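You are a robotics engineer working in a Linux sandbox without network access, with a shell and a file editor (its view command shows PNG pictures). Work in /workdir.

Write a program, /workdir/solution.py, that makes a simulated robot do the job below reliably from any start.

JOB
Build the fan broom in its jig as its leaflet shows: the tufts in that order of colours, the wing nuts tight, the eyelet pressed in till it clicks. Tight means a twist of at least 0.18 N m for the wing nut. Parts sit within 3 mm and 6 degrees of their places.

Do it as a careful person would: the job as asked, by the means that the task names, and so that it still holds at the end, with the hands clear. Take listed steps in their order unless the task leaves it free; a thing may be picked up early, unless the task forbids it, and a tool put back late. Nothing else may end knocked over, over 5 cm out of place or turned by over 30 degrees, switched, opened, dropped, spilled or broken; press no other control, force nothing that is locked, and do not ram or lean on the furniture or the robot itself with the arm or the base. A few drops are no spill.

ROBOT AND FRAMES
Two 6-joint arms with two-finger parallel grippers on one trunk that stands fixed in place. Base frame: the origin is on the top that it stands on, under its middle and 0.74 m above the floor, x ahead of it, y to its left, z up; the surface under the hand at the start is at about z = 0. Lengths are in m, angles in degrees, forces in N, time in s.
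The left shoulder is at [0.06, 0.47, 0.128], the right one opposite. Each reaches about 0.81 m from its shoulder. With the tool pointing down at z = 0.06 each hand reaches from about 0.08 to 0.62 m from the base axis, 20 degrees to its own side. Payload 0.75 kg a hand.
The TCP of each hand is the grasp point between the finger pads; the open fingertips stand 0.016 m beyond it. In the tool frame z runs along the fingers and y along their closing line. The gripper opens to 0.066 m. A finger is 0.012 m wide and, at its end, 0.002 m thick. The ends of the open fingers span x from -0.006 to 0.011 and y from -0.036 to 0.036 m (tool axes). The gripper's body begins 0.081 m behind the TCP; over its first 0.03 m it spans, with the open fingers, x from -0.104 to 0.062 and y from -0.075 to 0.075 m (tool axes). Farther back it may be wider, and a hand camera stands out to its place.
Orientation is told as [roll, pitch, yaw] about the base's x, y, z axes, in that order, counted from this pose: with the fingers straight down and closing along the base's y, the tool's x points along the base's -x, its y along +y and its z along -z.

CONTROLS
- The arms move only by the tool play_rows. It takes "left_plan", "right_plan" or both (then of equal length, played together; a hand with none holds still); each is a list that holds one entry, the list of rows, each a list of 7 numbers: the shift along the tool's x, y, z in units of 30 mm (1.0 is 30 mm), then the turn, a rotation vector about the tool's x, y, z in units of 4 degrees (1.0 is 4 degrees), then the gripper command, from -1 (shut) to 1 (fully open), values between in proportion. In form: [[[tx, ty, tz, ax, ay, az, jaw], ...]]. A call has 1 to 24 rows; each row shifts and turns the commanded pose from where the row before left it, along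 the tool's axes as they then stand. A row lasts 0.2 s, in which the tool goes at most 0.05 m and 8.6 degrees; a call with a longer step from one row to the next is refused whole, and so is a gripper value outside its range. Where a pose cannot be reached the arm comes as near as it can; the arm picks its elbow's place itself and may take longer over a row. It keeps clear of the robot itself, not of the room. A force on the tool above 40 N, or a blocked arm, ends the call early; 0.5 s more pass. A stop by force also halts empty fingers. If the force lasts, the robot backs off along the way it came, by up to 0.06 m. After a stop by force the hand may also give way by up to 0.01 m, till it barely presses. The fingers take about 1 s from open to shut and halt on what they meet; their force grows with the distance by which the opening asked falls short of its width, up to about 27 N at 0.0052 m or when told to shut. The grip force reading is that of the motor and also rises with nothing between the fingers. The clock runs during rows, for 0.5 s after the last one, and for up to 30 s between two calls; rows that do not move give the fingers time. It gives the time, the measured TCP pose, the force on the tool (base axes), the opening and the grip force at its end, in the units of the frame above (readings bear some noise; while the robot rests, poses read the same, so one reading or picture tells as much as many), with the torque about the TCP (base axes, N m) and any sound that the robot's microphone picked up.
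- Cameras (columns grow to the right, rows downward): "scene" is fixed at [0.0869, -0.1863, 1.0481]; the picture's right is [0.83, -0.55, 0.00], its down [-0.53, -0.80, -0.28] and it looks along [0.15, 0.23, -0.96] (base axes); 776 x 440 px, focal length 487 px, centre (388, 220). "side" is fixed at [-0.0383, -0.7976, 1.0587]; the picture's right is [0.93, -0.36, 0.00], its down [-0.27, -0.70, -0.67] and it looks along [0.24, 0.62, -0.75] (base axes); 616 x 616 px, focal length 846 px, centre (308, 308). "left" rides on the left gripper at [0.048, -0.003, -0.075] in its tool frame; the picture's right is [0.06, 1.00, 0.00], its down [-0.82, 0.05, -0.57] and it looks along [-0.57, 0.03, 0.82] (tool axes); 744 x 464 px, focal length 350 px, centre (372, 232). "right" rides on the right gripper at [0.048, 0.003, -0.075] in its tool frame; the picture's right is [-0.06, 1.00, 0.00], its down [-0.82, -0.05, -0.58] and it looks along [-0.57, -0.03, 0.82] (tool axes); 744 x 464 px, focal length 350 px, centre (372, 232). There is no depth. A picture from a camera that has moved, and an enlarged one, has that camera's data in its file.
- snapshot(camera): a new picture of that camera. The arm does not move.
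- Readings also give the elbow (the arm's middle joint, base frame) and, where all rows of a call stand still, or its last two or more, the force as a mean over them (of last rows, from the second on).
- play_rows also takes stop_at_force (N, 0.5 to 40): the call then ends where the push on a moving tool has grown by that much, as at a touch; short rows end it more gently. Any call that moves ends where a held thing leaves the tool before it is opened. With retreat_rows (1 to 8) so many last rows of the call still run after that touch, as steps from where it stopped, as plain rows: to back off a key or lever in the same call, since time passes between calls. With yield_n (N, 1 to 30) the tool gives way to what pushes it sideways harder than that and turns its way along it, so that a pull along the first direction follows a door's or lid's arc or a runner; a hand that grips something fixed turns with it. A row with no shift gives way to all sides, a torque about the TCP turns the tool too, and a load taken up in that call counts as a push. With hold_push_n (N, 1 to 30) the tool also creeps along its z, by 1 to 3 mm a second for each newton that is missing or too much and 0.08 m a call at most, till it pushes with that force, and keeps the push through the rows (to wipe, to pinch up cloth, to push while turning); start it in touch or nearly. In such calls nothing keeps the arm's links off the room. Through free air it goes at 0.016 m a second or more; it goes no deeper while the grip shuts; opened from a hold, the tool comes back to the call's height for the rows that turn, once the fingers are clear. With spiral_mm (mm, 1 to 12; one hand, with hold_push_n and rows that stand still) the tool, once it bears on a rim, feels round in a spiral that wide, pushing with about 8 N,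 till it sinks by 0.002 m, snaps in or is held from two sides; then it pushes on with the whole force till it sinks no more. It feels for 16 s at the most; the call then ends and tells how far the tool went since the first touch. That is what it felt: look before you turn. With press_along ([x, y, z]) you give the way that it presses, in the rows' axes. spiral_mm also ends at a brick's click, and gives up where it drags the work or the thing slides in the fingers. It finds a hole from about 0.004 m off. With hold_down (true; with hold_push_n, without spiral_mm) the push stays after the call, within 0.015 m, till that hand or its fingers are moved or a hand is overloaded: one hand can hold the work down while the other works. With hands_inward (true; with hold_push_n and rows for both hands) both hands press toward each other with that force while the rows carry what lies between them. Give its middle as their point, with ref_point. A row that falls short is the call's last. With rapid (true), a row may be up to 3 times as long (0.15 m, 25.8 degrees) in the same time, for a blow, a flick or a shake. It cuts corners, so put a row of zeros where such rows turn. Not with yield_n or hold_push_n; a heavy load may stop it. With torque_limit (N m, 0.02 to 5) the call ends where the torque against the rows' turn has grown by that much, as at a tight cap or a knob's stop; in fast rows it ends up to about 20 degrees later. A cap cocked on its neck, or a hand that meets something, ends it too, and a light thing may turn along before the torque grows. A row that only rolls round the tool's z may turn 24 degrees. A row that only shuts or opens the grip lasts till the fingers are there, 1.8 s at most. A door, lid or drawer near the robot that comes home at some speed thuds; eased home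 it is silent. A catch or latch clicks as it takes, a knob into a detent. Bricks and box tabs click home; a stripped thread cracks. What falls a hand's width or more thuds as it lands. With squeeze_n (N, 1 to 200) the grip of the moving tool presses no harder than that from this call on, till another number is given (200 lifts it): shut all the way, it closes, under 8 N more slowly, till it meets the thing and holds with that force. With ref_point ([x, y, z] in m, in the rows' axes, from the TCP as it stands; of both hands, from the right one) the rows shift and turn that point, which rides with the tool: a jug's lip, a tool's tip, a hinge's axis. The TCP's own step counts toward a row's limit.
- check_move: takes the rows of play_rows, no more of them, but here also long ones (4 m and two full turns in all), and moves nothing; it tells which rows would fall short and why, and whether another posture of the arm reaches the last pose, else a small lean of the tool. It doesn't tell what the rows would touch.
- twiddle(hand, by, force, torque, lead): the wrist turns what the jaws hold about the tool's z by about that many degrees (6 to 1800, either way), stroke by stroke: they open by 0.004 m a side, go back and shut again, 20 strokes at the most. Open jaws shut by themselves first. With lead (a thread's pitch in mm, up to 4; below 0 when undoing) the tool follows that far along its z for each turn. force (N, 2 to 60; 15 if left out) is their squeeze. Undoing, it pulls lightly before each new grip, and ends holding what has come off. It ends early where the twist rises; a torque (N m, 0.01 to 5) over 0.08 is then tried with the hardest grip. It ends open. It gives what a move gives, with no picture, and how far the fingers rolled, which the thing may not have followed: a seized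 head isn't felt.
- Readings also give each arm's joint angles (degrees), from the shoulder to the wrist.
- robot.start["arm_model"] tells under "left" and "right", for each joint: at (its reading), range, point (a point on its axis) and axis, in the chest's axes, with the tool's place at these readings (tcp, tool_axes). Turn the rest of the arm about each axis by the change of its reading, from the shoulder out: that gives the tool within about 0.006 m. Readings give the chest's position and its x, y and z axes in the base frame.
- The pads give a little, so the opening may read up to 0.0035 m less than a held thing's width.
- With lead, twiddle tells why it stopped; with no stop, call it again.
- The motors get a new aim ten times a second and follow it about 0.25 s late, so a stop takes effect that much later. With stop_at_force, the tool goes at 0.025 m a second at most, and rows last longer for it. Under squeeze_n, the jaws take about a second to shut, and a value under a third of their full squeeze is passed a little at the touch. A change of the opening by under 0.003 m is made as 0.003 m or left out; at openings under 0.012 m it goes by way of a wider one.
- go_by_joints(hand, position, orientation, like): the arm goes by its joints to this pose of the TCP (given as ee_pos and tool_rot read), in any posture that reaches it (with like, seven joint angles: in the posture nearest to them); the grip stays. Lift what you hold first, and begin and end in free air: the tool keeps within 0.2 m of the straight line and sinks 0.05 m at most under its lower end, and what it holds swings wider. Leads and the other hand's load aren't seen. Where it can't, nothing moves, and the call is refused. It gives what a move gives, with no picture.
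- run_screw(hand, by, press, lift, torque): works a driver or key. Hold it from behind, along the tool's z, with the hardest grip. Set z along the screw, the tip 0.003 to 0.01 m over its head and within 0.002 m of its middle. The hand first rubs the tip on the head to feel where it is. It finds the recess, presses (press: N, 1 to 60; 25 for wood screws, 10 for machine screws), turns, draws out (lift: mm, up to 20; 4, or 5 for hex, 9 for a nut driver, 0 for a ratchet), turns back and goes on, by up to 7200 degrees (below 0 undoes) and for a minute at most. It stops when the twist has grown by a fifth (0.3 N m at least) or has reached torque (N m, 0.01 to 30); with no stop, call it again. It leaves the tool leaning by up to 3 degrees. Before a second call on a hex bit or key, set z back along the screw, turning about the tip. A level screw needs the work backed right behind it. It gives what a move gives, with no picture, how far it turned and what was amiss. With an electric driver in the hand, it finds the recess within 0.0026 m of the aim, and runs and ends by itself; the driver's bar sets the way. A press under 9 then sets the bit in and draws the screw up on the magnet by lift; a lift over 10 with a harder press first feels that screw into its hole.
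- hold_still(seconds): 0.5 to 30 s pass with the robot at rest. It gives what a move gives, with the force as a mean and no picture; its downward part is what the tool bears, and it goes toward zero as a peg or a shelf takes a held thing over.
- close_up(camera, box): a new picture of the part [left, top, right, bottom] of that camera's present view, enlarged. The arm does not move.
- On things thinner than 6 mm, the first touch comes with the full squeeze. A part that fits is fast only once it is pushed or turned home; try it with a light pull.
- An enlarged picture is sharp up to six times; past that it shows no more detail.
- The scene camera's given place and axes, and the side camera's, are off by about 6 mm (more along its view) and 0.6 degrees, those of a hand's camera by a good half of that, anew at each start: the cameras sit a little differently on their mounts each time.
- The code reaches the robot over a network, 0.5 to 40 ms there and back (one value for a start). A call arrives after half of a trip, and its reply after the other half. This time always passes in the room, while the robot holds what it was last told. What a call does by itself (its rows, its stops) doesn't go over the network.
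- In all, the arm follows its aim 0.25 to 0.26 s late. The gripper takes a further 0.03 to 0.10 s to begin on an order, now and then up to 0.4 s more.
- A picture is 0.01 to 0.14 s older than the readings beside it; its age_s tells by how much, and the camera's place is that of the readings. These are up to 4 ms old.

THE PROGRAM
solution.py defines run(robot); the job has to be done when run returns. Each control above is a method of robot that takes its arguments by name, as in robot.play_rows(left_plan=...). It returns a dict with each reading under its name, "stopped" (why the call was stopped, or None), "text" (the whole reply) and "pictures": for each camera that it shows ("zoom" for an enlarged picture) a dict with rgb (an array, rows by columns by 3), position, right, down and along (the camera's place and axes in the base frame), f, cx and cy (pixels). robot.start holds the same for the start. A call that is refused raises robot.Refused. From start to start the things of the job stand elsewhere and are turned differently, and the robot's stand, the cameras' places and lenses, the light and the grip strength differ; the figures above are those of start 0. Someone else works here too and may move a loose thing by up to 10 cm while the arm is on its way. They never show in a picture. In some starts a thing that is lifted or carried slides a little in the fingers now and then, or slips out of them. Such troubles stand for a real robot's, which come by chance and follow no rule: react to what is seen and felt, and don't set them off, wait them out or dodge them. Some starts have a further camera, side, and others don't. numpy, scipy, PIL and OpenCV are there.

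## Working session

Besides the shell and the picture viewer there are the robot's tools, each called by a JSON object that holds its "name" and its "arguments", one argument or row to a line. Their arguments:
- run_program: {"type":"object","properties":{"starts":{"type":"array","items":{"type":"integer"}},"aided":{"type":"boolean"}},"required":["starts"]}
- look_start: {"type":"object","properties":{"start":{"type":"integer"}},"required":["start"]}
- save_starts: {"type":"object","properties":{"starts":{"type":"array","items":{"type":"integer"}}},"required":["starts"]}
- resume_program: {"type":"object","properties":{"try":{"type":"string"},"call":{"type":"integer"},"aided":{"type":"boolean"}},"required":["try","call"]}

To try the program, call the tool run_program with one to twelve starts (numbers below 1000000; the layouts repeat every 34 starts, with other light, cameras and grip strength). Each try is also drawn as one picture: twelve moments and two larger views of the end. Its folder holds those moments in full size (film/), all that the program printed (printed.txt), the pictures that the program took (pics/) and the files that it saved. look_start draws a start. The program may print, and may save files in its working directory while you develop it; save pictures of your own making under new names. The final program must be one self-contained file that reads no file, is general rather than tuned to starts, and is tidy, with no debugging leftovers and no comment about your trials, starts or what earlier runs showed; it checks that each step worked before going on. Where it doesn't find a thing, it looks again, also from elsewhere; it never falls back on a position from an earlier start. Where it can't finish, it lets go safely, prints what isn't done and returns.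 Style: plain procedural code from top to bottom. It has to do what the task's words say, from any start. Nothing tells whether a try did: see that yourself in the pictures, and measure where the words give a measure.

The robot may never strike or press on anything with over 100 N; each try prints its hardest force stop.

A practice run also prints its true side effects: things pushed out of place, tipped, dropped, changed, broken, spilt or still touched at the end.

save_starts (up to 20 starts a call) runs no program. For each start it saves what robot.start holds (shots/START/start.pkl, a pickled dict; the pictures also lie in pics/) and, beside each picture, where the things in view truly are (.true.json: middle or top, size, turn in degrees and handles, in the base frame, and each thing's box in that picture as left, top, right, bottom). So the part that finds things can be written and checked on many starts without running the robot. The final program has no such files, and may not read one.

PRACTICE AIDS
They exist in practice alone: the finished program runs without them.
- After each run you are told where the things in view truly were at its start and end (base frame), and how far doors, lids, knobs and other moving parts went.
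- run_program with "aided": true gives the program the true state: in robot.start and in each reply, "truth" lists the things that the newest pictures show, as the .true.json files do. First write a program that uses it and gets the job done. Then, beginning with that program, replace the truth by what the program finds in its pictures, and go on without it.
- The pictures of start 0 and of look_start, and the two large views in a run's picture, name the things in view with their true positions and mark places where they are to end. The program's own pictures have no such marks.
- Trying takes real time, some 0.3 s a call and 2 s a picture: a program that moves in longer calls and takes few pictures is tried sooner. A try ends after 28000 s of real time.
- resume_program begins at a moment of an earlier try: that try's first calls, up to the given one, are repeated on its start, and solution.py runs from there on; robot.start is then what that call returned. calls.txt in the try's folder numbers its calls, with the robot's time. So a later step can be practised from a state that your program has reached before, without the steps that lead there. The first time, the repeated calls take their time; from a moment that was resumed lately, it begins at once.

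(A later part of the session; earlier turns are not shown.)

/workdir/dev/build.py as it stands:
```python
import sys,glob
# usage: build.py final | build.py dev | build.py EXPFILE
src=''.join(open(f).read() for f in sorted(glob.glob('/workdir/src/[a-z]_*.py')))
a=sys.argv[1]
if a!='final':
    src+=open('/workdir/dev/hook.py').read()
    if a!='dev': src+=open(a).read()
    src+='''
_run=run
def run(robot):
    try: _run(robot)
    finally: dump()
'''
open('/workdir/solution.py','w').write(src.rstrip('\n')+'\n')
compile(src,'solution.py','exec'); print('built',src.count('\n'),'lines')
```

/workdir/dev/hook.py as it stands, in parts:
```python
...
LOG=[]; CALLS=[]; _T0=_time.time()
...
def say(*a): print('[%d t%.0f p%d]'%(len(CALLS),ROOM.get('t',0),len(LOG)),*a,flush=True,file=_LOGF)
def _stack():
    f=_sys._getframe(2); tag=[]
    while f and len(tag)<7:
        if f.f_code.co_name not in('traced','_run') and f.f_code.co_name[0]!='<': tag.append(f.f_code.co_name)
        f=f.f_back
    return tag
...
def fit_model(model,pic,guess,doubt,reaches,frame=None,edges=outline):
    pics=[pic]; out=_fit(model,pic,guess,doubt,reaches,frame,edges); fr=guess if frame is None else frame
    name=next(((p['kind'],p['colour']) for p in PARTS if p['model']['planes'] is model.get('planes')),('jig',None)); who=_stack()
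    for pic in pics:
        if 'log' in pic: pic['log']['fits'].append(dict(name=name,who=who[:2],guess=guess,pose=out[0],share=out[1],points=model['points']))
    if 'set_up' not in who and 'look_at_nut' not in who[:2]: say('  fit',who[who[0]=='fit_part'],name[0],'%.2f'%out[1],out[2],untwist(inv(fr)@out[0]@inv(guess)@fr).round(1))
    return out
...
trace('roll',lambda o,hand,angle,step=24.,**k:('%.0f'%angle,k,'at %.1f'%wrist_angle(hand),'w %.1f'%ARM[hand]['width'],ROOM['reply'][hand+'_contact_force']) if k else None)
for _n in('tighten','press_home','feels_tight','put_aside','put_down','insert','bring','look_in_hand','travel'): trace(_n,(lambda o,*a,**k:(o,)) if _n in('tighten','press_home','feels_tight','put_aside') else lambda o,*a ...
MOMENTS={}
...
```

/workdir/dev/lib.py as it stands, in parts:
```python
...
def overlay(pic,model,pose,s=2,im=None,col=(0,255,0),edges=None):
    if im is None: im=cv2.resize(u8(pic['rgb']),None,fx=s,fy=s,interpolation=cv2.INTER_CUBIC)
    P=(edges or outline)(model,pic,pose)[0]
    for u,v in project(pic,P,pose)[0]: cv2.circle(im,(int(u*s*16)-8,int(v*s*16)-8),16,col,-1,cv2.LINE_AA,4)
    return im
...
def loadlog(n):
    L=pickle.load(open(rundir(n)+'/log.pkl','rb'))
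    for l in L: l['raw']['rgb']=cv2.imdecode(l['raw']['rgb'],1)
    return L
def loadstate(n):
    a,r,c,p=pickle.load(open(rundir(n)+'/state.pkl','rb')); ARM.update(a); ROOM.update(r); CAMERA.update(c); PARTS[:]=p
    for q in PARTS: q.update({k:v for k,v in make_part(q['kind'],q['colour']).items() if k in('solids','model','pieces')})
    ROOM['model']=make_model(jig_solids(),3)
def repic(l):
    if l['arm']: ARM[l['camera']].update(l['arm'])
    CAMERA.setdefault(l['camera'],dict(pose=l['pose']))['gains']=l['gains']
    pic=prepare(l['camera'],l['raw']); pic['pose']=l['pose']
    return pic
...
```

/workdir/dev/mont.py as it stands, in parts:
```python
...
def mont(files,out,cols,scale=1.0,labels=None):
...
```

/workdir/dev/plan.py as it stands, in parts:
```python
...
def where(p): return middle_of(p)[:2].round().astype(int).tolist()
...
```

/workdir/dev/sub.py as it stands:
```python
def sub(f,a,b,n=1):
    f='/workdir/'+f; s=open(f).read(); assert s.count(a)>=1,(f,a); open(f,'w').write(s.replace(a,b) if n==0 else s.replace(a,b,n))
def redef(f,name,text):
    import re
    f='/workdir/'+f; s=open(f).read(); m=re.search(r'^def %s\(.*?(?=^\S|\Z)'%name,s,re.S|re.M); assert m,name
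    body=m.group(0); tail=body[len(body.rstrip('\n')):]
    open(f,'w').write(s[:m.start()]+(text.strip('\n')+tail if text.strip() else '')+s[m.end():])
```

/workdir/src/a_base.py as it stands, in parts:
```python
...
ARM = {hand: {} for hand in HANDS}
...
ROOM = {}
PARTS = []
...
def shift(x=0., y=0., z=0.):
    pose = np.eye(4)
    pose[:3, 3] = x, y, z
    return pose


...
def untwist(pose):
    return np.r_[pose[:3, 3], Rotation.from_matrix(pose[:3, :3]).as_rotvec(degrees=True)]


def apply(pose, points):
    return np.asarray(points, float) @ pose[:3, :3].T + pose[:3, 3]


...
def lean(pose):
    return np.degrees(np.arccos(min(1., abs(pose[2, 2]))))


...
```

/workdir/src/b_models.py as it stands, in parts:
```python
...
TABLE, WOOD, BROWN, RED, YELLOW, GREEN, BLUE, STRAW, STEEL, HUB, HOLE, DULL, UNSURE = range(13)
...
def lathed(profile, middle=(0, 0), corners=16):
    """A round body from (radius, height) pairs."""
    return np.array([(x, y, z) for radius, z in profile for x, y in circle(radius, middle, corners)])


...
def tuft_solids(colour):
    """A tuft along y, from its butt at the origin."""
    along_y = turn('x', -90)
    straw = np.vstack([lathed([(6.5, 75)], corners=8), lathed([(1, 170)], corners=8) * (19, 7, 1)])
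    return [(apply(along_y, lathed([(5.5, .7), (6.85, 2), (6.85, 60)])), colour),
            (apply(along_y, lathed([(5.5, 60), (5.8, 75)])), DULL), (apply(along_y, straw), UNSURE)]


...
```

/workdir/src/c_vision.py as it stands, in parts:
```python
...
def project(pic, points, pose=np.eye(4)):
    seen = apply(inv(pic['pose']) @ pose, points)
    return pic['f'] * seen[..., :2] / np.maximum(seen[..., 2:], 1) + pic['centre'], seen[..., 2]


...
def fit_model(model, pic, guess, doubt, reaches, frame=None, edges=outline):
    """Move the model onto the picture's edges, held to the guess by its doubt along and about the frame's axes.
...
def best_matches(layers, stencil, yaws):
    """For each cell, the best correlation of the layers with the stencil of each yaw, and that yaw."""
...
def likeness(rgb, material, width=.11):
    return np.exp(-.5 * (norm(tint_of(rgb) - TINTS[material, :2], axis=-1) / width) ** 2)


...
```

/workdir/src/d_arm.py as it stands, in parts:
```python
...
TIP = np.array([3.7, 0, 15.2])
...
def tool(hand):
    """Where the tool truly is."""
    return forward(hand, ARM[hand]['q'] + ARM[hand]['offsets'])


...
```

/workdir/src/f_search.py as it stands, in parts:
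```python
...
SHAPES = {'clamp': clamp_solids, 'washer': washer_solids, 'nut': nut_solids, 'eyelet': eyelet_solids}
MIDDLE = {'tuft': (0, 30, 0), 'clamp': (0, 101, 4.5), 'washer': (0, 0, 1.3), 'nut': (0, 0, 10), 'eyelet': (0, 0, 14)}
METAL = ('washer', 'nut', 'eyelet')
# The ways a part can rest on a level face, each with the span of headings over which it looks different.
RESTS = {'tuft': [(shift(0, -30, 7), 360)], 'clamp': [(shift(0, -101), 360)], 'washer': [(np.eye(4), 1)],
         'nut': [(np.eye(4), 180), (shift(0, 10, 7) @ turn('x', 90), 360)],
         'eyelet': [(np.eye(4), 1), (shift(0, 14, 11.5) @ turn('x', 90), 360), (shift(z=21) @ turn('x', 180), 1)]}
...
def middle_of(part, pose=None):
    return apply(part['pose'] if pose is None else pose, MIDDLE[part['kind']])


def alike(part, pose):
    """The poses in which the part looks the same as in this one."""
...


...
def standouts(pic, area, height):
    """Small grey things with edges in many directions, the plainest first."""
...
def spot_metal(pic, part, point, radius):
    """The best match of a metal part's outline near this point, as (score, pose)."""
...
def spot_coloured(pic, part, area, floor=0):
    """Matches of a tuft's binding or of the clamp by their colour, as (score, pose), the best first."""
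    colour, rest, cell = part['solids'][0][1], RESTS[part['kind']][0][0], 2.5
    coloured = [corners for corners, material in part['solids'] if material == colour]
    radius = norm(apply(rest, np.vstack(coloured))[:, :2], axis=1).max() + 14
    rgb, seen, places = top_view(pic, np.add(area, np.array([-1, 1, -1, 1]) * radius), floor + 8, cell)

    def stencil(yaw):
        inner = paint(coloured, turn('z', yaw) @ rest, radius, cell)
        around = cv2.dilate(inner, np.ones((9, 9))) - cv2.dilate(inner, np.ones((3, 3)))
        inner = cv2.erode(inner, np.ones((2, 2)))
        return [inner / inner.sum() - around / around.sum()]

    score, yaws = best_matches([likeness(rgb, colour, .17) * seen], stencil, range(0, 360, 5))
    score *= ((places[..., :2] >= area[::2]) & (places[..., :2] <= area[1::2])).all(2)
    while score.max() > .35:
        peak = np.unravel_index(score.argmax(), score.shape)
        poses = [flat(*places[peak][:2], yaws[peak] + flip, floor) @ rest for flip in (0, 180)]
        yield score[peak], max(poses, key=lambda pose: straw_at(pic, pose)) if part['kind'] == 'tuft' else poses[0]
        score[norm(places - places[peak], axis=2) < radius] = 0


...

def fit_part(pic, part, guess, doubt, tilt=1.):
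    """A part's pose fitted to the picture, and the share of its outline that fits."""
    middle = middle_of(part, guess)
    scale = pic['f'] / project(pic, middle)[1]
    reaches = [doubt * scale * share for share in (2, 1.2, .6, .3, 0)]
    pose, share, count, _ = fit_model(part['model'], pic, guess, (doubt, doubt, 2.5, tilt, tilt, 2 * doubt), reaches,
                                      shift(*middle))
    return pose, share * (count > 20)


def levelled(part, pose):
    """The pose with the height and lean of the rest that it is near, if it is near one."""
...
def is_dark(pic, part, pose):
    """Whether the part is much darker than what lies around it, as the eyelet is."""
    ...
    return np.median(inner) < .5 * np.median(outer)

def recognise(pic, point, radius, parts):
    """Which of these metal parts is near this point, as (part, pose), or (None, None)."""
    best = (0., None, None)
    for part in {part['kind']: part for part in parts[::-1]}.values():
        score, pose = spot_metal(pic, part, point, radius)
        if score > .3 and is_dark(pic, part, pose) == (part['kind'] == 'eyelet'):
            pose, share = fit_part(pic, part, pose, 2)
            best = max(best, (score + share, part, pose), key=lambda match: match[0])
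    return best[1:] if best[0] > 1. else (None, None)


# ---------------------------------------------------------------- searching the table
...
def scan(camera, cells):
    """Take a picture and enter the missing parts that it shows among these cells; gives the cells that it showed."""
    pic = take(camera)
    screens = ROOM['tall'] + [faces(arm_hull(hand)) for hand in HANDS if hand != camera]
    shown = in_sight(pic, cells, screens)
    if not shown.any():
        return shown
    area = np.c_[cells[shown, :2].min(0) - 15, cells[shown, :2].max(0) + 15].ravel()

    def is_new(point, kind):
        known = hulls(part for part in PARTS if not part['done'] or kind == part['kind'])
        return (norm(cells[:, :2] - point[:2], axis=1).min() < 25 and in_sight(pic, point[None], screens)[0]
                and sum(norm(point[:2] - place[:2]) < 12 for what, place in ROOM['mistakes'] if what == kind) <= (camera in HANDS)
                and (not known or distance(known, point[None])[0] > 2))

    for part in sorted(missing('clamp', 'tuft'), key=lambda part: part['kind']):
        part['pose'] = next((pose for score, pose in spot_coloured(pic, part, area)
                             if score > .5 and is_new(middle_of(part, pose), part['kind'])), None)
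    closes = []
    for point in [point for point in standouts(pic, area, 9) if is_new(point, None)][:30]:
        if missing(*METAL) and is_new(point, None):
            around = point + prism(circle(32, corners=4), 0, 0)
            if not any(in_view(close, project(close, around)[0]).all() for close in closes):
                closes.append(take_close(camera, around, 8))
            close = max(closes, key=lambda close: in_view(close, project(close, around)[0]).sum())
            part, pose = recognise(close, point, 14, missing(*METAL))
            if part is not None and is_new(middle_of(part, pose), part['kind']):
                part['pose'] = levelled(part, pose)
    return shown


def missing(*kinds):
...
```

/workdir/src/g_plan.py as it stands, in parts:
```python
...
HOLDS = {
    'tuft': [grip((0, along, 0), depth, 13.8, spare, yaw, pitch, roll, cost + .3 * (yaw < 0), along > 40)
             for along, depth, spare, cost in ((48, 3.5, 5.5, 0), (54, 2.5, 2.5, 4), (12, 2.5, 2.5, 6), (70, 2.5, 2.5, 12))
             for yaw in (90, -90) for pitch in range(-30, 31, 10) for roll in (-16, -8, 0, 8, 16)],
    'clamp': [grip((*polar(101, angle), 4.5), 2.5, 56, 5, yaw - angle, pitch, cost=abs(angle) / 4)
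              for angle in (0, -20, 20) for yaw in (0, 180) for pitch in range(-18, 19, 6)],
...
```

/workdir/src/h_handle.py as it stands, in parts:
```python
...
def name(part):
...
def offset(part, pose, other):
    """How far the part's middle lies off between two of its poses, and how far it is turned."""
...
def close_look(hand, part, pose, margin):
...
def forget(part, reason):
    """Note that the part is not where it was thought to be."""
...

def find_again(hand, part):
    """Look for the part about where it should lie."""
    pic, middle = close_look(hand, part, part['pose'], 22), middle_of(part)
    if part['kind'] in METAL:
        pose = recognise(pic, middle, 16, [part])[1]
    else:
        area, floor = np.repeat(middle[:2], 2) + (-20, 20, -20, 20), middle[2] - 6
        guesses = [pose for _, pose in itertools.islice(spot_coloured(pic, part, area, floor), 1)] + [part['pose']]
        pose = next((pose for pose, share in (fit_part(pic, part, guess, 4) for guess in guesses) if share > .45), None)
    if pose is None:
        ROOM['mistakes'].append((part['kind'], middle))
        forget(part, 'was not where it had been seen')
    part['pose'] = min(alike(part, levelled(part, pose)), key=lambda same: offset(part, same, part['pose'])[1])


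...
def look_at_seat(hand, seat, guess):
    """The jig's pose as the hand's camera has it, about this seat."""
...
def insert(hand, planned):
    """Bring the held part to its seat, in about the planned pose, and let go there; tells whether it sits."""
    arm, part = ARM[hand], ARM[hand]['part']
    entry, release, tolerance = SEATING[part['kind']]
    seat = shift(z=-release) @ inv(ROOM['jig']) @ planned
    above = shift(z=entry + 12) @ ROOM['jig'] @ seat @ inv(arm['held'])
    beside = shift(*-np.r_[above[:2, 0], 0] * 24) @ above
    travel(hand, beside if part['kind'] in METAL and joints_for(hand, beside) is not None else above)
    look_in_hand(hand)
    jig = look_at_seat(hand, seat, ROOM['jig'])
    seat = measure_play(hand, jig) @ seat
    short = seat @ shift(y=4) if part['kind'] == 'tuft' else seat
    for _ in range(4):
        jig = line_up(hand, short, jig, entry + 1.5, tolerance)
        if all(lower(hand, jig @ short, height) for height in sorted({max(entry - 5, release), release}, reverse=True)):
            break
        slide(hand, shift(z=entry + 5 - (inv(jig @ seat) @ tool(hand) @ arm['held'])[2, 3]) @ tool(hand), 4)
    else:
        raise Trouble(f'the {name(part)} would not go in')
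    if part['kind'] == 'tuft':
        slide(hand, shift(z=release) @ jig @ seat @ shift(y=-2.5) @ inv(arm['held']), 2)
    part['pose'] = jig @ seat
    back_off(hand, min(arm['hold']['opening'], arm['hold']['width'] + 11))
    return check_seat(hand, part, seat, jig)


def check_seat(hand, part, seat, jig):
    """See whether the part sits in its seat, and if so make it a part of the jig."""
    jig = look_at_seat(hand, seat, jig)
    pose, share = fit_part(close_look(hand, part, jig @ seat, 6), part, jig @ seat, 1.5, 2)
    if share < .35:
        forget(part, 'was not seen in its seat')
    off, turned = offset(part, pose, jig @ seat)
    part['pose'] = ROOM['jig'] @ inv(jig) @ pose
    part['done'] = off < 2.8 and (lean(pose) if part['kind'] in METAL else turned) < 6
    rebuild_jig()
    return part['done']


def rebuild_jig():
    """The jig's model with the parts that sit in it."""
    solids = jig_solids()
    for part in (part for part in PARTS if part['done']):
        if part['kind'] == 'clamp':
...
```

View /workdir/viz/show.png

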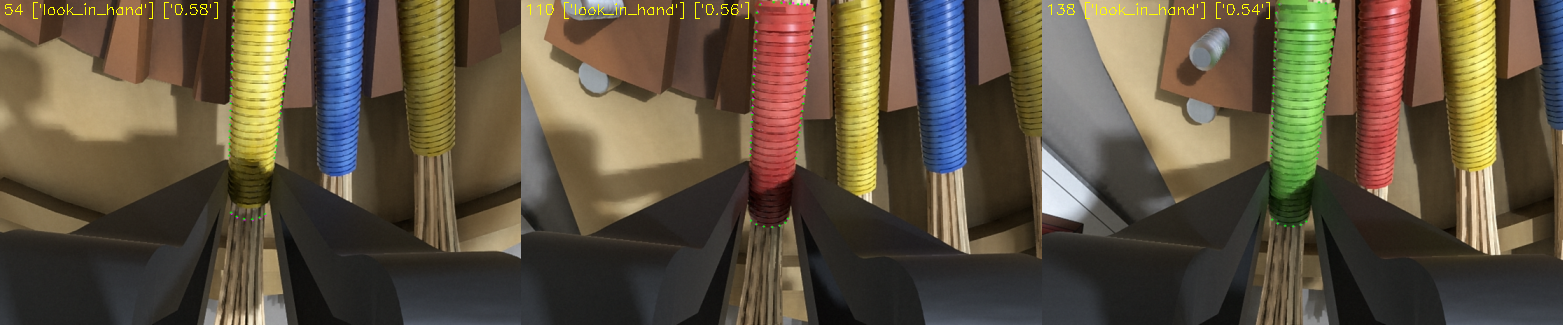

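```bash
cd /workdir/dev && python3 - <<'EOF'
from sub import *
sub('src/f_search.py',"best_matches([likeness(rgb, colour, .17) * seen], stencil","best_matches([np.where(seen, likeness(rgb, colour, .17), .35)], stencil")
redef('src/f_search.py','fit_part','''
def fit_part(pic, part, guess, doubt, tilt=1., height=2.5):
    """A part's pose fitted to the picture, and the share of its outline that fits."""
    middle = middle_of(part, guess)
    reaches = np.array((2, 1.2, .6, .3, 0)) * doubt * pic['f'] / project(pic, middle)[1]
    pose, share, count, _ = fit_model(part['model'], pic, guess, (doubt, doubt, height, tilt, tilt, 2 * doubt), reaches,
                                      shift(*middle))
    return pose, share * (count > 20)


def fit_coloured(pic, part, guess, **doubts):
    """The pose of a tuft or the clamp that lies about where it is guessed, or None."""
    area = np.repeat(middle_of(part, guess)[:2], 2) + (-20, 20, -20, 20)
    spots = spot_coloured(pic, part, area, (guess @ inv(RESTS[part['kind']][0][0]))[2, 3])
    fits = (fit_part(pic, part, pose, 4, **doubts) for pose in [pose for _, pose in itertools.islice(spots, 1)] + [guess])
    return next((pose for pose, share in fits if share > .5), None)
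''')
redef('src/f_search.py','recognise','''
def recognise(pic, point, radius, parts):
    """Which of these metal parts is near this point, as (score, kind, pose); a score under 1 means none."""
    best = (0., None, None)
    for kind, part in {part['kind']: part for part in parts}.items():
        score, pose = spot_metal(pic, part, point, radius)
        if score > .3 and is_dark(pic, part, pose) == (kind == 'eyelet'):
            pose, share = fit_part(pic, part, pose, 2)
            best = max(best, (score + share - .15 * (kind == 'washer'), kind, pose), key=lambda match: match[0])
    return best
''')
sub('src/f_search.py',"""    closes = []
    for point in [point for point in standouts(pic, area, 9) if is_new(point, None)][:30]:
        if missing(*METAL) and is_new(point, None):
""","""    def enter(score, kind, pose):
        for part in missing(kind)[:1]:
            if score > 1.05 and is_new(middle_of(part, pose), kind):
                part['pose'] = levelled(part, pose)

    closes, doubtful = [], []
    for point in [point for point in standouts(pic, area, 9) if is_new(point, None)][:40]:
        if missing(*METAL) and is_new(point, None):
""")
sub('src/f_search.py',"""            part, pose = recognise(close, point, 14, missing(*METAL))
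            if part is not None and is_new(middle_of(part, pose), part['kind']):
                part['pose'] = levelled(part, pose)
    return shown
""","""            doubtful.append(recognise(close, point, 14, missing(*METAL)))
            if doubtful[-1][0] > 1.4:
                enter(*doubtful.pop())
    for match in sorted(doubtful, key=lambda match: -match[0]):
        enter(*match)
""")
sub('src/f_search.py',"""among these cells; gives the cells that it showed.""","among these cells.")
sub('src/f_search.py',"""    if not shown.any():
        return shown
""","""    if not shown.any():
        return
""")
s=open('/workdir/src/f_search.py').read()
a=s.index("    def enter(score"); b=s.index("    closes, doubtful"); blk=s[a:b]; s=s[:a]+s[b:]
c=s.index("    for part in sorted(missing('clamp', 'tuft')"); s=s[:c]+blk+s[c:]; open('/workdir/src/f_search.py','w').write(s)
redef('src/h_handle.py','find_again','''
def find_again(hand, part):
    """Look for the part about where it should lie."""
    pic, middle = close_look(hand, part, part['pose'], 22), middle_of(part)
    if part['kind'] in METAL:
        score, _, pose = recognise(pic, middle, 16, [part])
        pose = pose if score > .9 else None
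    else:
        pose = fit_coloured(pic, part, part['pose'])
    if pose is None:
        ROOM['mistakes'].append((part['kind'], middle))
        forget(part, 'was not where it had been seen')
    part['pose'] = min(alike(part, levelled(part, pose)), key=lambda same: offset(part, same, part['pose'])[1])
''')
redef('src/h_handle.py','check_seat','''
def check_seat(hand, part, seat, jig):
    """See whether the part sits in its seat, and if so make it a part of the jig."""
    jig = look_at_seat(hand, seat, jig)
    if part['kind'] in METAL:
        pose, share = fit_part(close_look(hand, part, jig @ seat, 6), part, jig @ seat, 1.5, 2)
        pose = pose if share > .35 else None
    else:
        pose = fit_coloured(close_look(hand, part, jig @ seat, 15), part, jig @ seat, height=.7)
    if pose is None:
        forget(part, 'was not seen in its seat')
    off, turned = offset(part, pose, jig @ seat)
    part['pose'] = ROOM['jig'] @ inv(jig) @ pose
    part['done'] = off < 2.8 and lean(pose) < 6 if part['kind'] in METAL else off < 2.2 and turned < 4
    rebuild_jig()
    return part['done']
''')
sub('src/h_handle.py',"@ shift(y=-2.5) @ inv(arm['held']), 2)","@ shift(y=-3) @ inv(arm['held']), 2)")
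sub('src/g_plan.py',"cost + .3 * (yaw < 0), along > 40)","cost + 1.5 * (yaw < 0), along > 40)")
EOF
./py <<'EOF'
print([ (h['cost'],np.sign(inv(h['pose'])[0,1])) for h in HOLDS['tuft'][:70] if abs(h['pose'][2,2])>.999])
for run in ((29,11),(29,0)):
    loadstate(run); L=loadlog(run)
    for i,l in enumerate(L):
        if l['fits'] and l['fits'][0]['name'][0] in('tuft','clamp') and 'check_seat' in l['stack']:
            f=l['fits'][0]; part=[p for p in PARTS if (p['kind'],p['colour'])==f['name']][0]
            p=fit_coloured(repic(l),part,f['guess'],height=.7); m=shift(*middle_of(part,f['guess'])*0+MIDDLE[part['kind']])
            T={t['name']:t for t in l['truth']}; tt=min((t for t in l['truth'] if 'tuft' in t['name']),key=lambda t:norm(np.array(t['centre'])*1000-apply(f['guess'],(0,83,0))))
            st=T.get('broom stock'); r=norm(np.array(tt['centre'][:2])*1000-np.array(st['centre'][:2])*1000+(0,15)) if st else 0
            print(i,f['name'],None if p is None else untwist(inv(f['guess']@m)@p@m).round(1),'%.1f'%r)
EOF
(OMP_NUM_THREADS=1 timeout 560 python3 plan.py 8 3 11 13 20 26 32 > /tmp/p1 2>&1 & OMP_NUM_THREADS=1 timeout 560 python3 plan.py 23 27 28 30 17 21 > /tmp/p2 2>&1; wait); cat /tmp/p1 /tmp/p2
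```

```text
[(0.0, np.float64(-1.0)), (1.5, np.float64(1.0))]
41 ('tuft', 6) [-0.4 -0.6 -0.3 -0.5 -0.4  0.3] 179.0
53 ('tuft', 6) [-0.4 -0.9 -0.4 -0.5 -0.   0.6] 179.0
75 ('tuft', 4) [ 0.2  8.  -0.9 -0.1  0.2  0.9] 185.9
89 ('tuft', 4) [-0.1 -1.2 -0.1 -0.   0.1 -0.7] 177.3
154 ('tuft', 3) [ 0.1 -0.4 -0.1 -0.4  0.   0.5] 177.8
202 ('tuft', 3) [ 0.7  2.2 -0.3 -0.4 -0.3 -1. ] 181.2
214 ('tuft', 5) [-0.9 -0.6  0.2 -0.4  0.1  0.4] 177.6
228 ('tuft', 5) [-0.1  3.3 -0.1 -0.4  0.2 -0. ] 179.6
240 ('clamp', None) [ 0.9  0.8  0.3  0.3  0.3 -0.3] 178.0
35 ('tuft', 6) [ 0.3 -1.4 -0.4 -0.3  0.2 -0.1] 178.0
47 ('tuft', 4) [-0.2 -0.9  0.1 -0.3 -0.   0.4] 178.1
65 ('tuft', 4) [ 0.8  3.1 -0.3 -0.6  0.1 -0.7] 178.9
85 ('tuft', 4) [-0.3  1.5 -0.2 -0.5  0.3  1.3] 180.4
103 ('tuft', 3) [ 0.3 -0.3  0.  -0.1  0.1 -0.1] 178.6
119 ('tuft', 3) [ 1.1 -0.1 -0.5 -0.2  0.5 -2.2] 180.3
131 ('tuft', 5) [-0.4  0.2  0.4 -0.4  0.  -0.5] 178.2
143 ('tuft', 5) [ 0.3  2.4 -0.3 -0.6  0.7 -0.5] 178.2
8 | . . . . . . . . . . . n:r24(14,55)R1 n:r50(14,55)*R1 . .
3 | . . . . . . . . . . . . . . .
11 n:l21* | . . . . . . . . . . . . . n:r23(25,44)R1 .
13 | . . . . . . . . . . . . . . .
20 | . . . . . . . . . . . . n:l109(10,10)*l17R1 . .
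26 n:r113(24,24) | . . . . . . . . . . . n:r24(14,55)R3 . . .
32 t:l7 | . . . . . . . . . . . . FAIL(no hold)nut[174, 51] n:r108(0,0)*r19R1 .
23 | . . . . . . . . . . . . . . .
27 t:l12* | . . . . . . . . . . . . . . .
28 | . . . . . . . . . . . . . n:r106(4,4)r16R1 .
30 t:l7 | . . . . . . . . . . . . . . .
17 t:l9 | . . . . . . . . . . . n:r23(50,34)*R2 . . .
21 t:l7 | . . . . . . t:l9R4 . . . . . . n:r110(19,19)*r18R1 .
```

```bash
cd /workdir/dev && python3 - <<'EOF'
from sub import *
sub('src/g_plan.py',"cost + 1.5 * (yaw < 0), along > 40)","cost + 1.5 * (yaw > 0), along > 40)")
EOF
./py <<'EOF'
ims=[]
for run,idx in (((29,11),(228,41)),((29,0),(65,143))):
    loadstate(run); L=loadlog(run)
    for i in idx:
        l=L[i]; f=l['fits'][0]; part=[p for p in PARTS if (p['kind'],p['colour'])==f['name']][0]; pic=repic(l)
        p=fit_coloured(pic,part,f['guess'],height=.7)
        im=overlay(pic,part['model'],f['guess'],2,None,(255,0,255)); im=overlay(pic,part['model'],p,2,im); ims.append(im[:700,550:950])
        j=L[i-1]['fits'][0]; print(j['share'],untwist(inv(j['guess'])@j['pose']))
mont(ims,'/workdir/viz/a.png',4,1)
EOF
```

```text
0.8045977011494253 [-0.7  -0.4  -0.35 -0.01 -1.21  0.37]
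0.7972972972972973 [ 0.59 -0.64  0.48 -0.11  0.06 -0.06]
0.7736842105263158 [-0.32 -0.71  0.19 -0.05 -0.1   0.16]
0.7066666666666667 [-0.06  0.35 -0.06 -0.17 -0.18 -0.26]
```

View /workdir/viz/a.png

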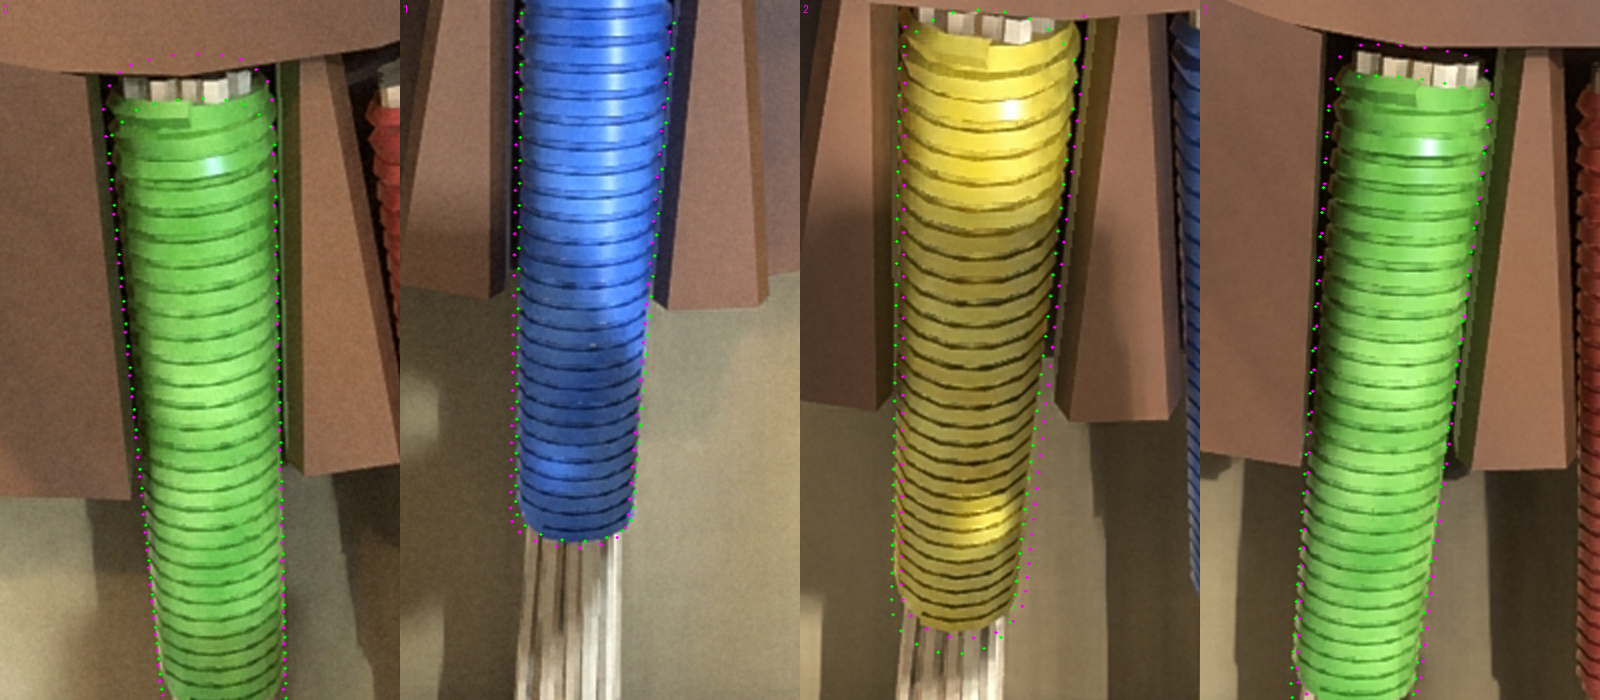

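```bash
cd /workdir/dev && python3 - <<'EOF'
from sub import *
sub('src/b_models.py',"lathed([(5.5, .7), (6.85, 2), (6.85, 60)])), colour),\n            (apply(along_y, lathed([(5.5, 60), (5.8, 75)])), DULL)","lathed([(6.8, 2.3), (6.8, 59.7)])), colour),\n            (apply(along_y, lathed([(5.2, 0), (5.6, 75)])), DULL)")
sub('src/f_search.py',"'tuft': (0, 30, 0)","'tuft': (0, 31, 0)")
sub('src/f_search.py',"shift(0, -30, 7)","shift(0, -31, 7)")
sub('dev/hook.py',"for _n in('tighten'","""def _held(hand):
    part=ARM[hand]['part']; p=tool(hand)@ARM[hand]['held']; w={'clamp':'bar'}.get(part['kind'],name(part).replace(' tuft',''))
    c=apply(p,{'tuft':(0,83.5,0),'clamp':(0,86,4.5),'eyelet':(0,0,10.5)}.get(part['kind'],MIDDLE[part['kind']]))
    T=sorted([t for t in ROOM.get('truth') or [] if w in t['name']],key=lambda t:norm(np.array(t['centre'])*1000-c))[:1]
    tl=np.degrees(np.arcsin(abs(p[2,1]))) if part['kind']=='tuft' else lean(p)
    return [('err',(c-np.array(t['centre'])*1000).round().astype(int).tolist(),'tilt %.0f/%d'%(tl,t['tilt'])) for t in T]
_lih=look_in_hand
def look_in_hand(hand):
    old=ARM[hand]['held']; _lih(hand); pin=shift(TIP[0],0,TIP[2]-ARM[hand]['hold']['depth']); d=untwist(inv(pin)@ARM[hand]['held']@inv(old)@pin)
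    say('held',_stack()[:1],d[[0,2,4]].round(1),'SLID' if max(abs(d[0]),abs(d[2]),abs(d[4])/3)>2.2 else '','%.2f/%d'%(max(f['share'] for f in LOG[-1]['fits']),len(LOG[-1]['fits'])),_held(hand))
for _n in('tighten'""")
sub('dev/hook.py',"if 'set_up' not in who and 'look_at_nut' not in who[:2]:","if 'set_up' not in who and 'look_at_nut' not in who[:2] and 'track' not in who:")
EOF
./py <<'EOF'
for run in ((29,11),(29,0)):
    loadstate(run); L=loadlog(run); o=[]
    for i,l in enumerate(L):
        if l['fits'] and l['fits'][0]['name'][0] in('tuft',) and 'check_seat' in l['stack']:
            f=l['fits'][0]; part=[p for p in PARTS if (p['kind'],p['colour'])==f['name']][0]
            p=fit_coloured(repic(l),part,f['guess'],height=.7); m=shift(*MIDDLE[part['kind']])
            T={t['name']:t for t in l['truth']}; tt=min((t for t in l['truth'] if 'tuft' in t['name']),key=lambda t:norm(np.array(t['centre'])*1000-apply(f['guess'],(0,83,0))))
            st=T.get('broom stock'); r=norm(np.array(tt['centre'][:2])*1000-np.array(st['centre'][:2])*1000+(0,15)) if st else 0
            o.append('%.1f/%.1f'%(untwist(inv(f['guess']@m)@p@m)[1],r-178.5))
    print(o)
EOF
cd .. && python3 dev/build.py dev
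```

```text
['-0.4/0.5', '-0.6/0.5', '2.3/7.4', '-1.6/-1.2', '-0.7/-0.7', '2.4/2.7', '-1.1/-0.9', '-1.9/1.1']
['-2.2/-0.5', '-1.8/-0.4', '-1.7/0.4', '0.7/1.9', '-1.3/0.1', '1.2/1.8', '-0.9/-0.3', '-0.1/-0.3']
built 1855 lines
```

{"name": "run_program", "arguments": {
  "starts": [0,2,3,8,11,29],
  "aided": true
}}

```text
start 0: the program ran to its end; ended at 1641 s after 1577 calls; force stops 0; side effects: none; picture: runs/030_start0/film.png
truly, at the start (base frame, m): green bound tuft middle [0.311, 0.245, 0.007], turned 174.0 degrees; red bound tuft middle [0.452, 0.36, 0.007], turned -94.0 degrees; yellow bound tuft middle [0.131, 0.218, 0.007], turned 93.0 degrees; blue bound tuft middle [0.389, 0.374, 0.007], turned -90.0 degrees; yellow bound tuft middle [0.545, 0.387, 0.007], turned -101.0 degrees; red bound tuft middle [0.277, 0.397, 0.007], turned -91.0 degrees; green bound tuft middle [0.335, 0.374, 0.007], turned -90.0 degrees; clamp bar middle [0.251, -0.31, 0.005], turned -88.0 degrees; washer middle [0.46, -0.105, 0.013], turned -90.0 degrees; washer middle [0.46, -0.16, 0.013], turned -90.0 degrees; washer middle [0.459, -0.205, 0.013], turned -94.0 degrees; wing nut middle [0.135, 0.074, 0.007], turned 103.0 degrees; wing nut middle [0.411, -0.309, 0.007], turned -142.0 degrees; wing nut middle [0.189, -0.013, 0.007], turned 151.0 degrees; hanging eyelet middle [0.316, -0.199, 0.011], turned 12.0 degrees; broom stock middle [0.335, -0.025, 0.033], turned -90.0 degrees
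truly, at the end (base frame, m): green bound tuft middle [0.23, 0.106, 0.027], turned -53.0 degrees; red bound tuft middle [0.262, 0.124, 0.027], turned -65.0 degrees; yellow bound tuft middle [0.372, 0.135, 0.027], turned -101.0 degrees; blue bound tuft middle [0.337, 0.139, 0.027], turned -91.0 degrees; yellow bound tuft middle [0.298, 0.136, 0.027], turned -78.0 degrees; red bound tuft middle [0.408, 0.124, 0.027], turned -113.0 degrees; green bound tuft middle [0.44, 0.107, 0.027], turned -124.0 degrees; clamp bar middle [0.336, 0.048, 0.038], turned -90.0 degrees; washer middle [0.336, 0.045, 0.044], turned -15.0 degrees; washer middle [0.254, 0.037, 0.044], turned 171.0 degrees; wing nut middle [0.253, 0.037, 0.055], turned -27.0 degrees; wing nut middle [0.336, 0.044, 0.055], turned 42.0 degrees; wing nut middle [0.418, 0.036, 0.055], turned -92.0 degrees; hanging eyelet middle [0.335, -0.124, 0.029], turned 79.0 degrees; top flange middle [0.325, -0.64, 0.009], turned -90.0 degrees; small raffia spool middle [0.42, -0.7, 0.025], turned -90.0 degrees
The broom is built.

start 2: the program ran to its end; ended at 2011 s after 3153 calls; force stops 0; side effects: none; picture: runs/030_start2/film.png
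truly, at the start (base frame, m): green bound tuft middle [0.165, -0.012, 0.007], turned 71.0 degrees; red bound tuft middle [0.493, 0.324, 0.007], turned -90.0 degrees; yellow bound tuft middle [0.097, 0.236, 0.007], turned 90.0 degrees; blue bound tuft middle [0.433, 0.265, 0.007], turned -90.0 degrees; yellow bound tuft middle [0.625, 0.323, 0.007], turned 162.0 degrees; red bound tuft middle [0.246, 0.441, 0.007], turned -149.0 degrees; green bound tuft middle [0.302, 0.213, 0.007], turned -22.0 degrees; clamp bar middle [0.273, -0.304, 0.005], turned -78.0 degrees; washer middle [0.51, -0.155, 0.013], turned -90.0 degrees; washer middle [0.51, -0.21, 0.013], turned -90.0 degrees; washer middle [0.51, -0.265, 0.013], turned -90.0 degrees; wing nut middle [0.125, -0.24, 0.007], turned 68.0 degrees; wing nut middle [0.547, -0.071, 0.007], turned 90.0 degrees; wing nut middle [0.127, -0.144, 0.007], turned -175.0 degrees; hanging eyelet middle [0.435, -0.304, 0.011], turned 136.0 degrees; broom stock middle [0.385, -0.075, 0.033], turned -90.0 degrees
truly, at the end (base frame, m): green bound tuft middle [0.495, 0.055, 0.027], turned -128.0 degrees; red bound tuft middle [0.459, 0.072, 0.027], turned -114.0 degrees; yellow bound tuft middle [0.424, 0.083, 0.027], turned -103.0 degrees; blue bound tuft middle [0.385, 0.088, 0.027], turned -89.0 degrees; yellow bound tuft middle [0.35, 0.084, 0.027], turned -79.0 degrees; red bound tuft middle [0.314, 0.073, 0.027], turned -66.0 degrees; green bound tuft middle [0.28, 0.054, 0.027], turned -53.0 degrees; clamp bar middle [0.386, -0.003, 0.039], turned -90.0 degrees; washer middle [0.472, -0.012, 0.054], turned -109.0 degrees; washer middle [0.478, -0.007, 0.047], turned -114.0 degrees; wing nut middle [0.125, -0.24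, 0.007], turned 68.0 degrees; wing nut middle [0.547, -0.071, 0.007], turned 90.0 degrees; wing nut middle [0.127, -0.144, 0.007], turned -175.0 degrees; hanging eyelet middle [0.435, -0.304, 0.011], turned 136.0 degrees; top flange middle [0.375, -0.69, 0.009], turned -90.0 degrees; card core middle [0.27, -0.76, 0.024], turned -90.0 degrees
Not done: washer, washer, washer, nut, nut, nut, eyelet (the washer was not found).

start 3: the program ran to its end; ended at 3343 s after 4259 calls; force stops 0; side effects: none; picture: runs/030_start3/film.png
truly, at the start (base frame, m): green bound tuft middle [0.281, 0.274, 0.007], turned -90.0 degrees; red bound tuft middle [0.399, 0.271, 0.007], turned -97.0 degrees; yellow bound tuft middle [0.093, -0.085, 0.007], turned 86.0 degrees; blue bound tuft middle [0.325, 0.134, 0.007], turned 12.0 degrees; yellow bound tuft middle [0.576, 0.371, 0.007], turned -90.0 degrees; red bound tuft middle [0.107, 0.233, 0.007], turned -78.0 degrees; green bound tuft middle [0.207, 0.293, 0.007], turned -97.0 degrees; clamp bar middle [0.341, -0.495, 0.005], turned 106.0 degrees; washer middle [0.46, -0.205, 0.013], turned -90.0 degrees; washer middle [0.462, -0.264, 0.013], turned -94.0 degrees; washer middle [0.46, -0.315, 0.013], turned -90.0 degrees; wing nut middle [0.419, -0.38, 0.007], turned -62.0 degrees; wing nut middle [0.165, -0.124, 0.007], turned -119.0 degrees; wing nut middle [0.014, -0.256, 0.007], turned 100.0 degrees; hanging eyelet middle [0.24, -0.314, 0.011], turned -49.0 degrees; broom stock middle [0.335, -0.125, 0.033], turned -90.0 degrees
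truly, at the end (base frame, m): green bound tuft middle [0.444, 0.008, 0.027], turned -127.0 degrees; red bound tuft middle [0.263, 0.024, 0.027], turned -66.0 degrees; yellow bound tuft middle [0.373, 0.035, 0.027], turned -102.0 degrees; blue bound tuft middle [0.335, 0.042, 0.027], turned -89.0 degrees; yellow bound tuft middle [0.299, 0.035, 0.027], turned -78.0 degrees; red bound tuft middle [0.41, 0.023, 0.027], turned -115.0 degrees; green bound tuft middle [0.23, 0.007, 0.027], turned -53.0 degrees; clamp bar middle [0.337, -0.053, 0.038], turned -90.0 degrees; washer middle [0.254, -0.063, 0.044], turned -104.0 degrees; washer middle [0.418, -0.064, 0.044], turned -23.0 degrees; washer middle [0.337, -0.056, 0.044], turned -101.0 degrees; wing nut middle [0.419, -0.064, 0.055], turned 165.0 degrees; wing nut middle [0.165, -0.124, 0.007], turned -119.0 degrees; wing nut middle [0.353, -0.519, 0.01], turned 120.0 degrees; hanging eyelet middle [0.24, -0.314, 0.011], turned -49.0 degrees; top flange middle [0.325, -0.74, 0.009], turned -90.0 degrees
Not done: nut, nut, eyelet (the nut would not go in).

start 8: the program ran to its end; ended at 666 s after 766 calls; force stops 0; side effects: none; picture: runs/030_start8/film.png
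truly, at the start (base frame, m): green bound tuft middle [0.135, 0.081, 0.007], turned 62.0 degrees; red bound tuft middle [0.443, 0.274, 0.007], turned -90.0 degrees; yellow bound tuft middle [0.15, 0.321, 0.007], turned 90.0 degrees; blue bound tuft middle [0.361, 0.325, 0.007], turned -74.0 degrees; yellow bound tuft middle [0.566, 0.254, 0.007], turned -94.0 degrees; red bound tuft middle [0.413, 0.14, 0.007], turned -5.0 degrees; green bound tuft middle [0.259, 0.251, 0.007], turned -106.0 degrees; clamp bar middle [0.288, -0.45, 0.005], turned -50.0 degrees; washer middle [0.46, -0.205, 0.013], turned -90.0 degrees; washer middle [0.46, -0.26, 0.013], turned -90.0 degrees; washer middle [0.463, -0.309, 0.013], turned -89.0 degrees; wing nut middle [0.061, -0.111, 0.007], turned 177.0 degrees; wing nut middle [0.189, -0.095, 0.007], turned -177.0 degrees; wing nut middle [0.194, -0.227, 0.007], turned -87.0 degrees; hanging eyelet middle [0.139, -0.126, 0.011], turned 72.0 degrees; broom stock middle [0.335, -0.125, 0.033], turned -90.0 degrees
truly, at the end (base frame, m): green bound tuft middle [0.229, 0.003, 0.027], turned -52.0 degrees; red bound tuft middle [0.407, 0.023, 0.027], turned -114.0 degrees; yellow bound tuft middle [0.371, 0.034, 0.027], turned -102.0 degrees; blue bound tuft middle [0.334, 0.04, 0.027], turned -90.0 degrees; yellow bound tuft middle [0.298, 0.034, 0.027], turned -79.0 degrees; red bound tuft middle [0.262, 0.022, 0.027], turned -66.0 degrees; green bound tuft middle [0.439, 0.005, 0.027], turned -125.0 degrees; clamp bar middle [0.335, -0.053, 0.039], turned -89.0 degrees; washer middle [0.46, -0.205, 0.013], turned -90.0 degrees; washer middle [0.418, -0.063, 0.046], turned -40.0 degrees; washer middle [0.416, -0.045, 0.044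], turned 139.0 degrees; wing nut middle [0.061, -0.111, 0.007], turned 177.0 degrees; wing nut middle [0.189, -0.095, 0.007], turned -177.0 degrees; wing nut middle [0.194, -0.227, 0.007], turned -87.0 degrees; hanging eyelet middle [0.139, -0.126, 0.011], turned 72.0 degrees; top flange middle [0.325, -0.74, 0.009], turned -90.0 degrees
Not done: washer, washer, nut, nut, nut, eyelet (no hold on the washer is within reach).

start 11: the program ran to its end; ended at 650 s after 604 calls; force stops 0; side effects: none; picture: runs/030_start11/film.png
truly, at the start (base frame, m): green bound tuft middle [0.284, 0.243, 0.007], turned -90.0 degrees; red bound tuft middle [0.392, 0.189, 0.007], turned 132.0 degrees; yellow bound tuft middle [0.171, 0.286, 0.007], turned -92.0 degrees; blue bound tuft middle [0.057, 0.175, 0.007], turned 54.0 degrees; yellow bound tuft middle [0.578, 0.338, 0.007], turned 6.0 degrees; red bound tuft middle [0.226, 0.267, 0.007], turned -89.0 degrees; green bound tuft middle [0.187, -0.144, 0.007], turned 93.0 degrees; clamp bar middle [0.271, -0.377, 0.005], turned 177.0 degrees; washer middle [0.46, -0.205, 0.013], turned -90.0 degrees; washer middle [0.463, -0.249, 0.013], turned -93.0 degrees; washer middle [0.462, -0.3, 0.013], turned -94.0 degrees; wing nut middle [0.209, 0.089, 0.007], turned 138.0 degrees; wing nut middle [0.366, -0.279, 0.007], turned 173.0 degrees; wing nut middle [0.12, -0.267, 0.007], turned -101.0 degrees; hanging eyelet middle [0.401, -0.428, 0.011], turned -120.0 degrees; broom stock middle [0.335, -0.125, 0.033], turned -90.0 degrees
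truly, at the end (base frame, m): green bound tuft middle [0.23, 0.005, 0.027], turned -54.0 degrees; red bound tuft middle [0.263, 0.023, 0.027], turned -65.0 degrees; yellow bound tuft middle [0.373, 0.034, 0.027], turned -102.0 degrees; blue bound tuft middle [0.336, 0.041, 0.027], turned -90.0 degrees; yellow bound tuft middle [0.299, 0.035, 0.027], turned -78.0 degrees; red bound tuft middle [0.408, 0.022, 0.027], turned -114.0 degrees; green bound tuft middle [0.44, 0.004, 0.027], turned -125.0 degrees; clamp bar middle [0.336, -0.053, 0.039], turned -90.0 degrees; washer middle [0.46, -0.205, 0.013], turned -90.0 degrees; washer middle [0.418, -0.064, 0.044], turned -2.0 degrees; washer middle [0.336, -0.057, 0.044], turned 62.0 degrees; wing nut middle [0.088, -0.194, 0.01], turned -21.0 degrees; wing nut middle [0.366, -0.279, 0.007], turned 173.0 degrees; wing nut middle [0.12, -0.267, 0.007], turned -101.0 degrees; hanging eyelet middle [0.401, -0.428, 0.011], turned -120.0 degrees; top flange middle [0.325, -0.74, 0.009], turned -90.0 degrees
Not done: washer, washer, nut, nut, nut, eyelet (no hold on the washer is within reach).

start 29: the program ran to its end; ended at 38 s after 21 calls; force stops 0; side effects: none; picture: runs/030_start29/film.png
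truly, at the start (base frame, m): green bound tuft middle [0.331, 0.424, 0.007], turned -90.0 degrees; red bound tuft middle [0.511, 0.531, 0.007], turned -76.0 degrees; yellow bound tuft middle [0.045, 0.22, 0.007], turned 113.0 degrees; blue bound tuft middle [0.502, 0.34, 0.007], turned -80.0 degrees; yellow bound tuft middle [0.614, 0.435, 0.007], turned -80.0 degrees; red bound tuft middle [0.186, 0.356, 0.007], turned -97.0 degrees; green bound tuft middle [0.418, 0.392, 0.007], turned -97.0 degrees; clamp bar middle [0.439, -0.373, 0.005], turned 5.0 degrees; washer middle [0.51, -0.055, 0.013], turned -90.0 degrees; washer middle [0.508, -0.114, 0.013], turned -94.0 degrees; washer middle [0.51, -0.165, 0.013], turned -90.0 degrees; wing nut middle [0.211, 0.207, 0.007], turned -143.0 degrees; wing nut middle [0.285, -0.148, 0.007], turned -4.0 degrees; wing nut middle [0.076, -0.065, 0.007], turned -86.0 degrees; hanging eyelet middle [0.139, -0.052, 0.011], turned 153.0 degrees; broom stock middle [0.385, 0.025, 0.033], turned -90.0 degrees
truly, at the end (base frame, m): green bound tuft middle [0.331, 0.424, 0.007], turned -90.0 degrees; red bound tuft middle [0.511, 0.531, 0.007], turned -76.0 degrees; yellow bound tuft middle [0.045, 0.22, 0.007], turned 113.0 degrees; blue bound tuft middle [0.502, 0.34, 0.007], turned -80.0 degrees; yellow bound tuft middle [0.614, 0.435, 0.007], turned -80.0 degrees; red bound tuft middle [0.186, 0.356, 0.007], turned -97.0 degrees; green bound tuft middle [0.418, 0.392, 0.007], turned -97.0 degrees; clamp bar middle [0.439, -0.373, 0.005], turned 5.0 degrees; washer middle [0.51, -0.055, 0.013], turned -90.0 degrees; washer middle [0.508, -0.114, 0.013], turned -94.0 degrees; washer middle [0.51, -0.165, 0.013], turned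 -90.0 degrees; wing nut middle [0.211, 0.207, 0.007], turned -143.0 degrees; wing nut middle [0.285, -0.148, 0.007], turned -4.0 degrees; wing nut middle [0.076, -0.065, 0.007], turned -86.0 degrees; hanging eyelet middle [0.139, -0.052, 0.011], turned 153.0 degrees; top flange middle [0.375, -0.59, 0.009], turned -90.0 degrees
Not done: the broom (the right camera did not find the jig).
```

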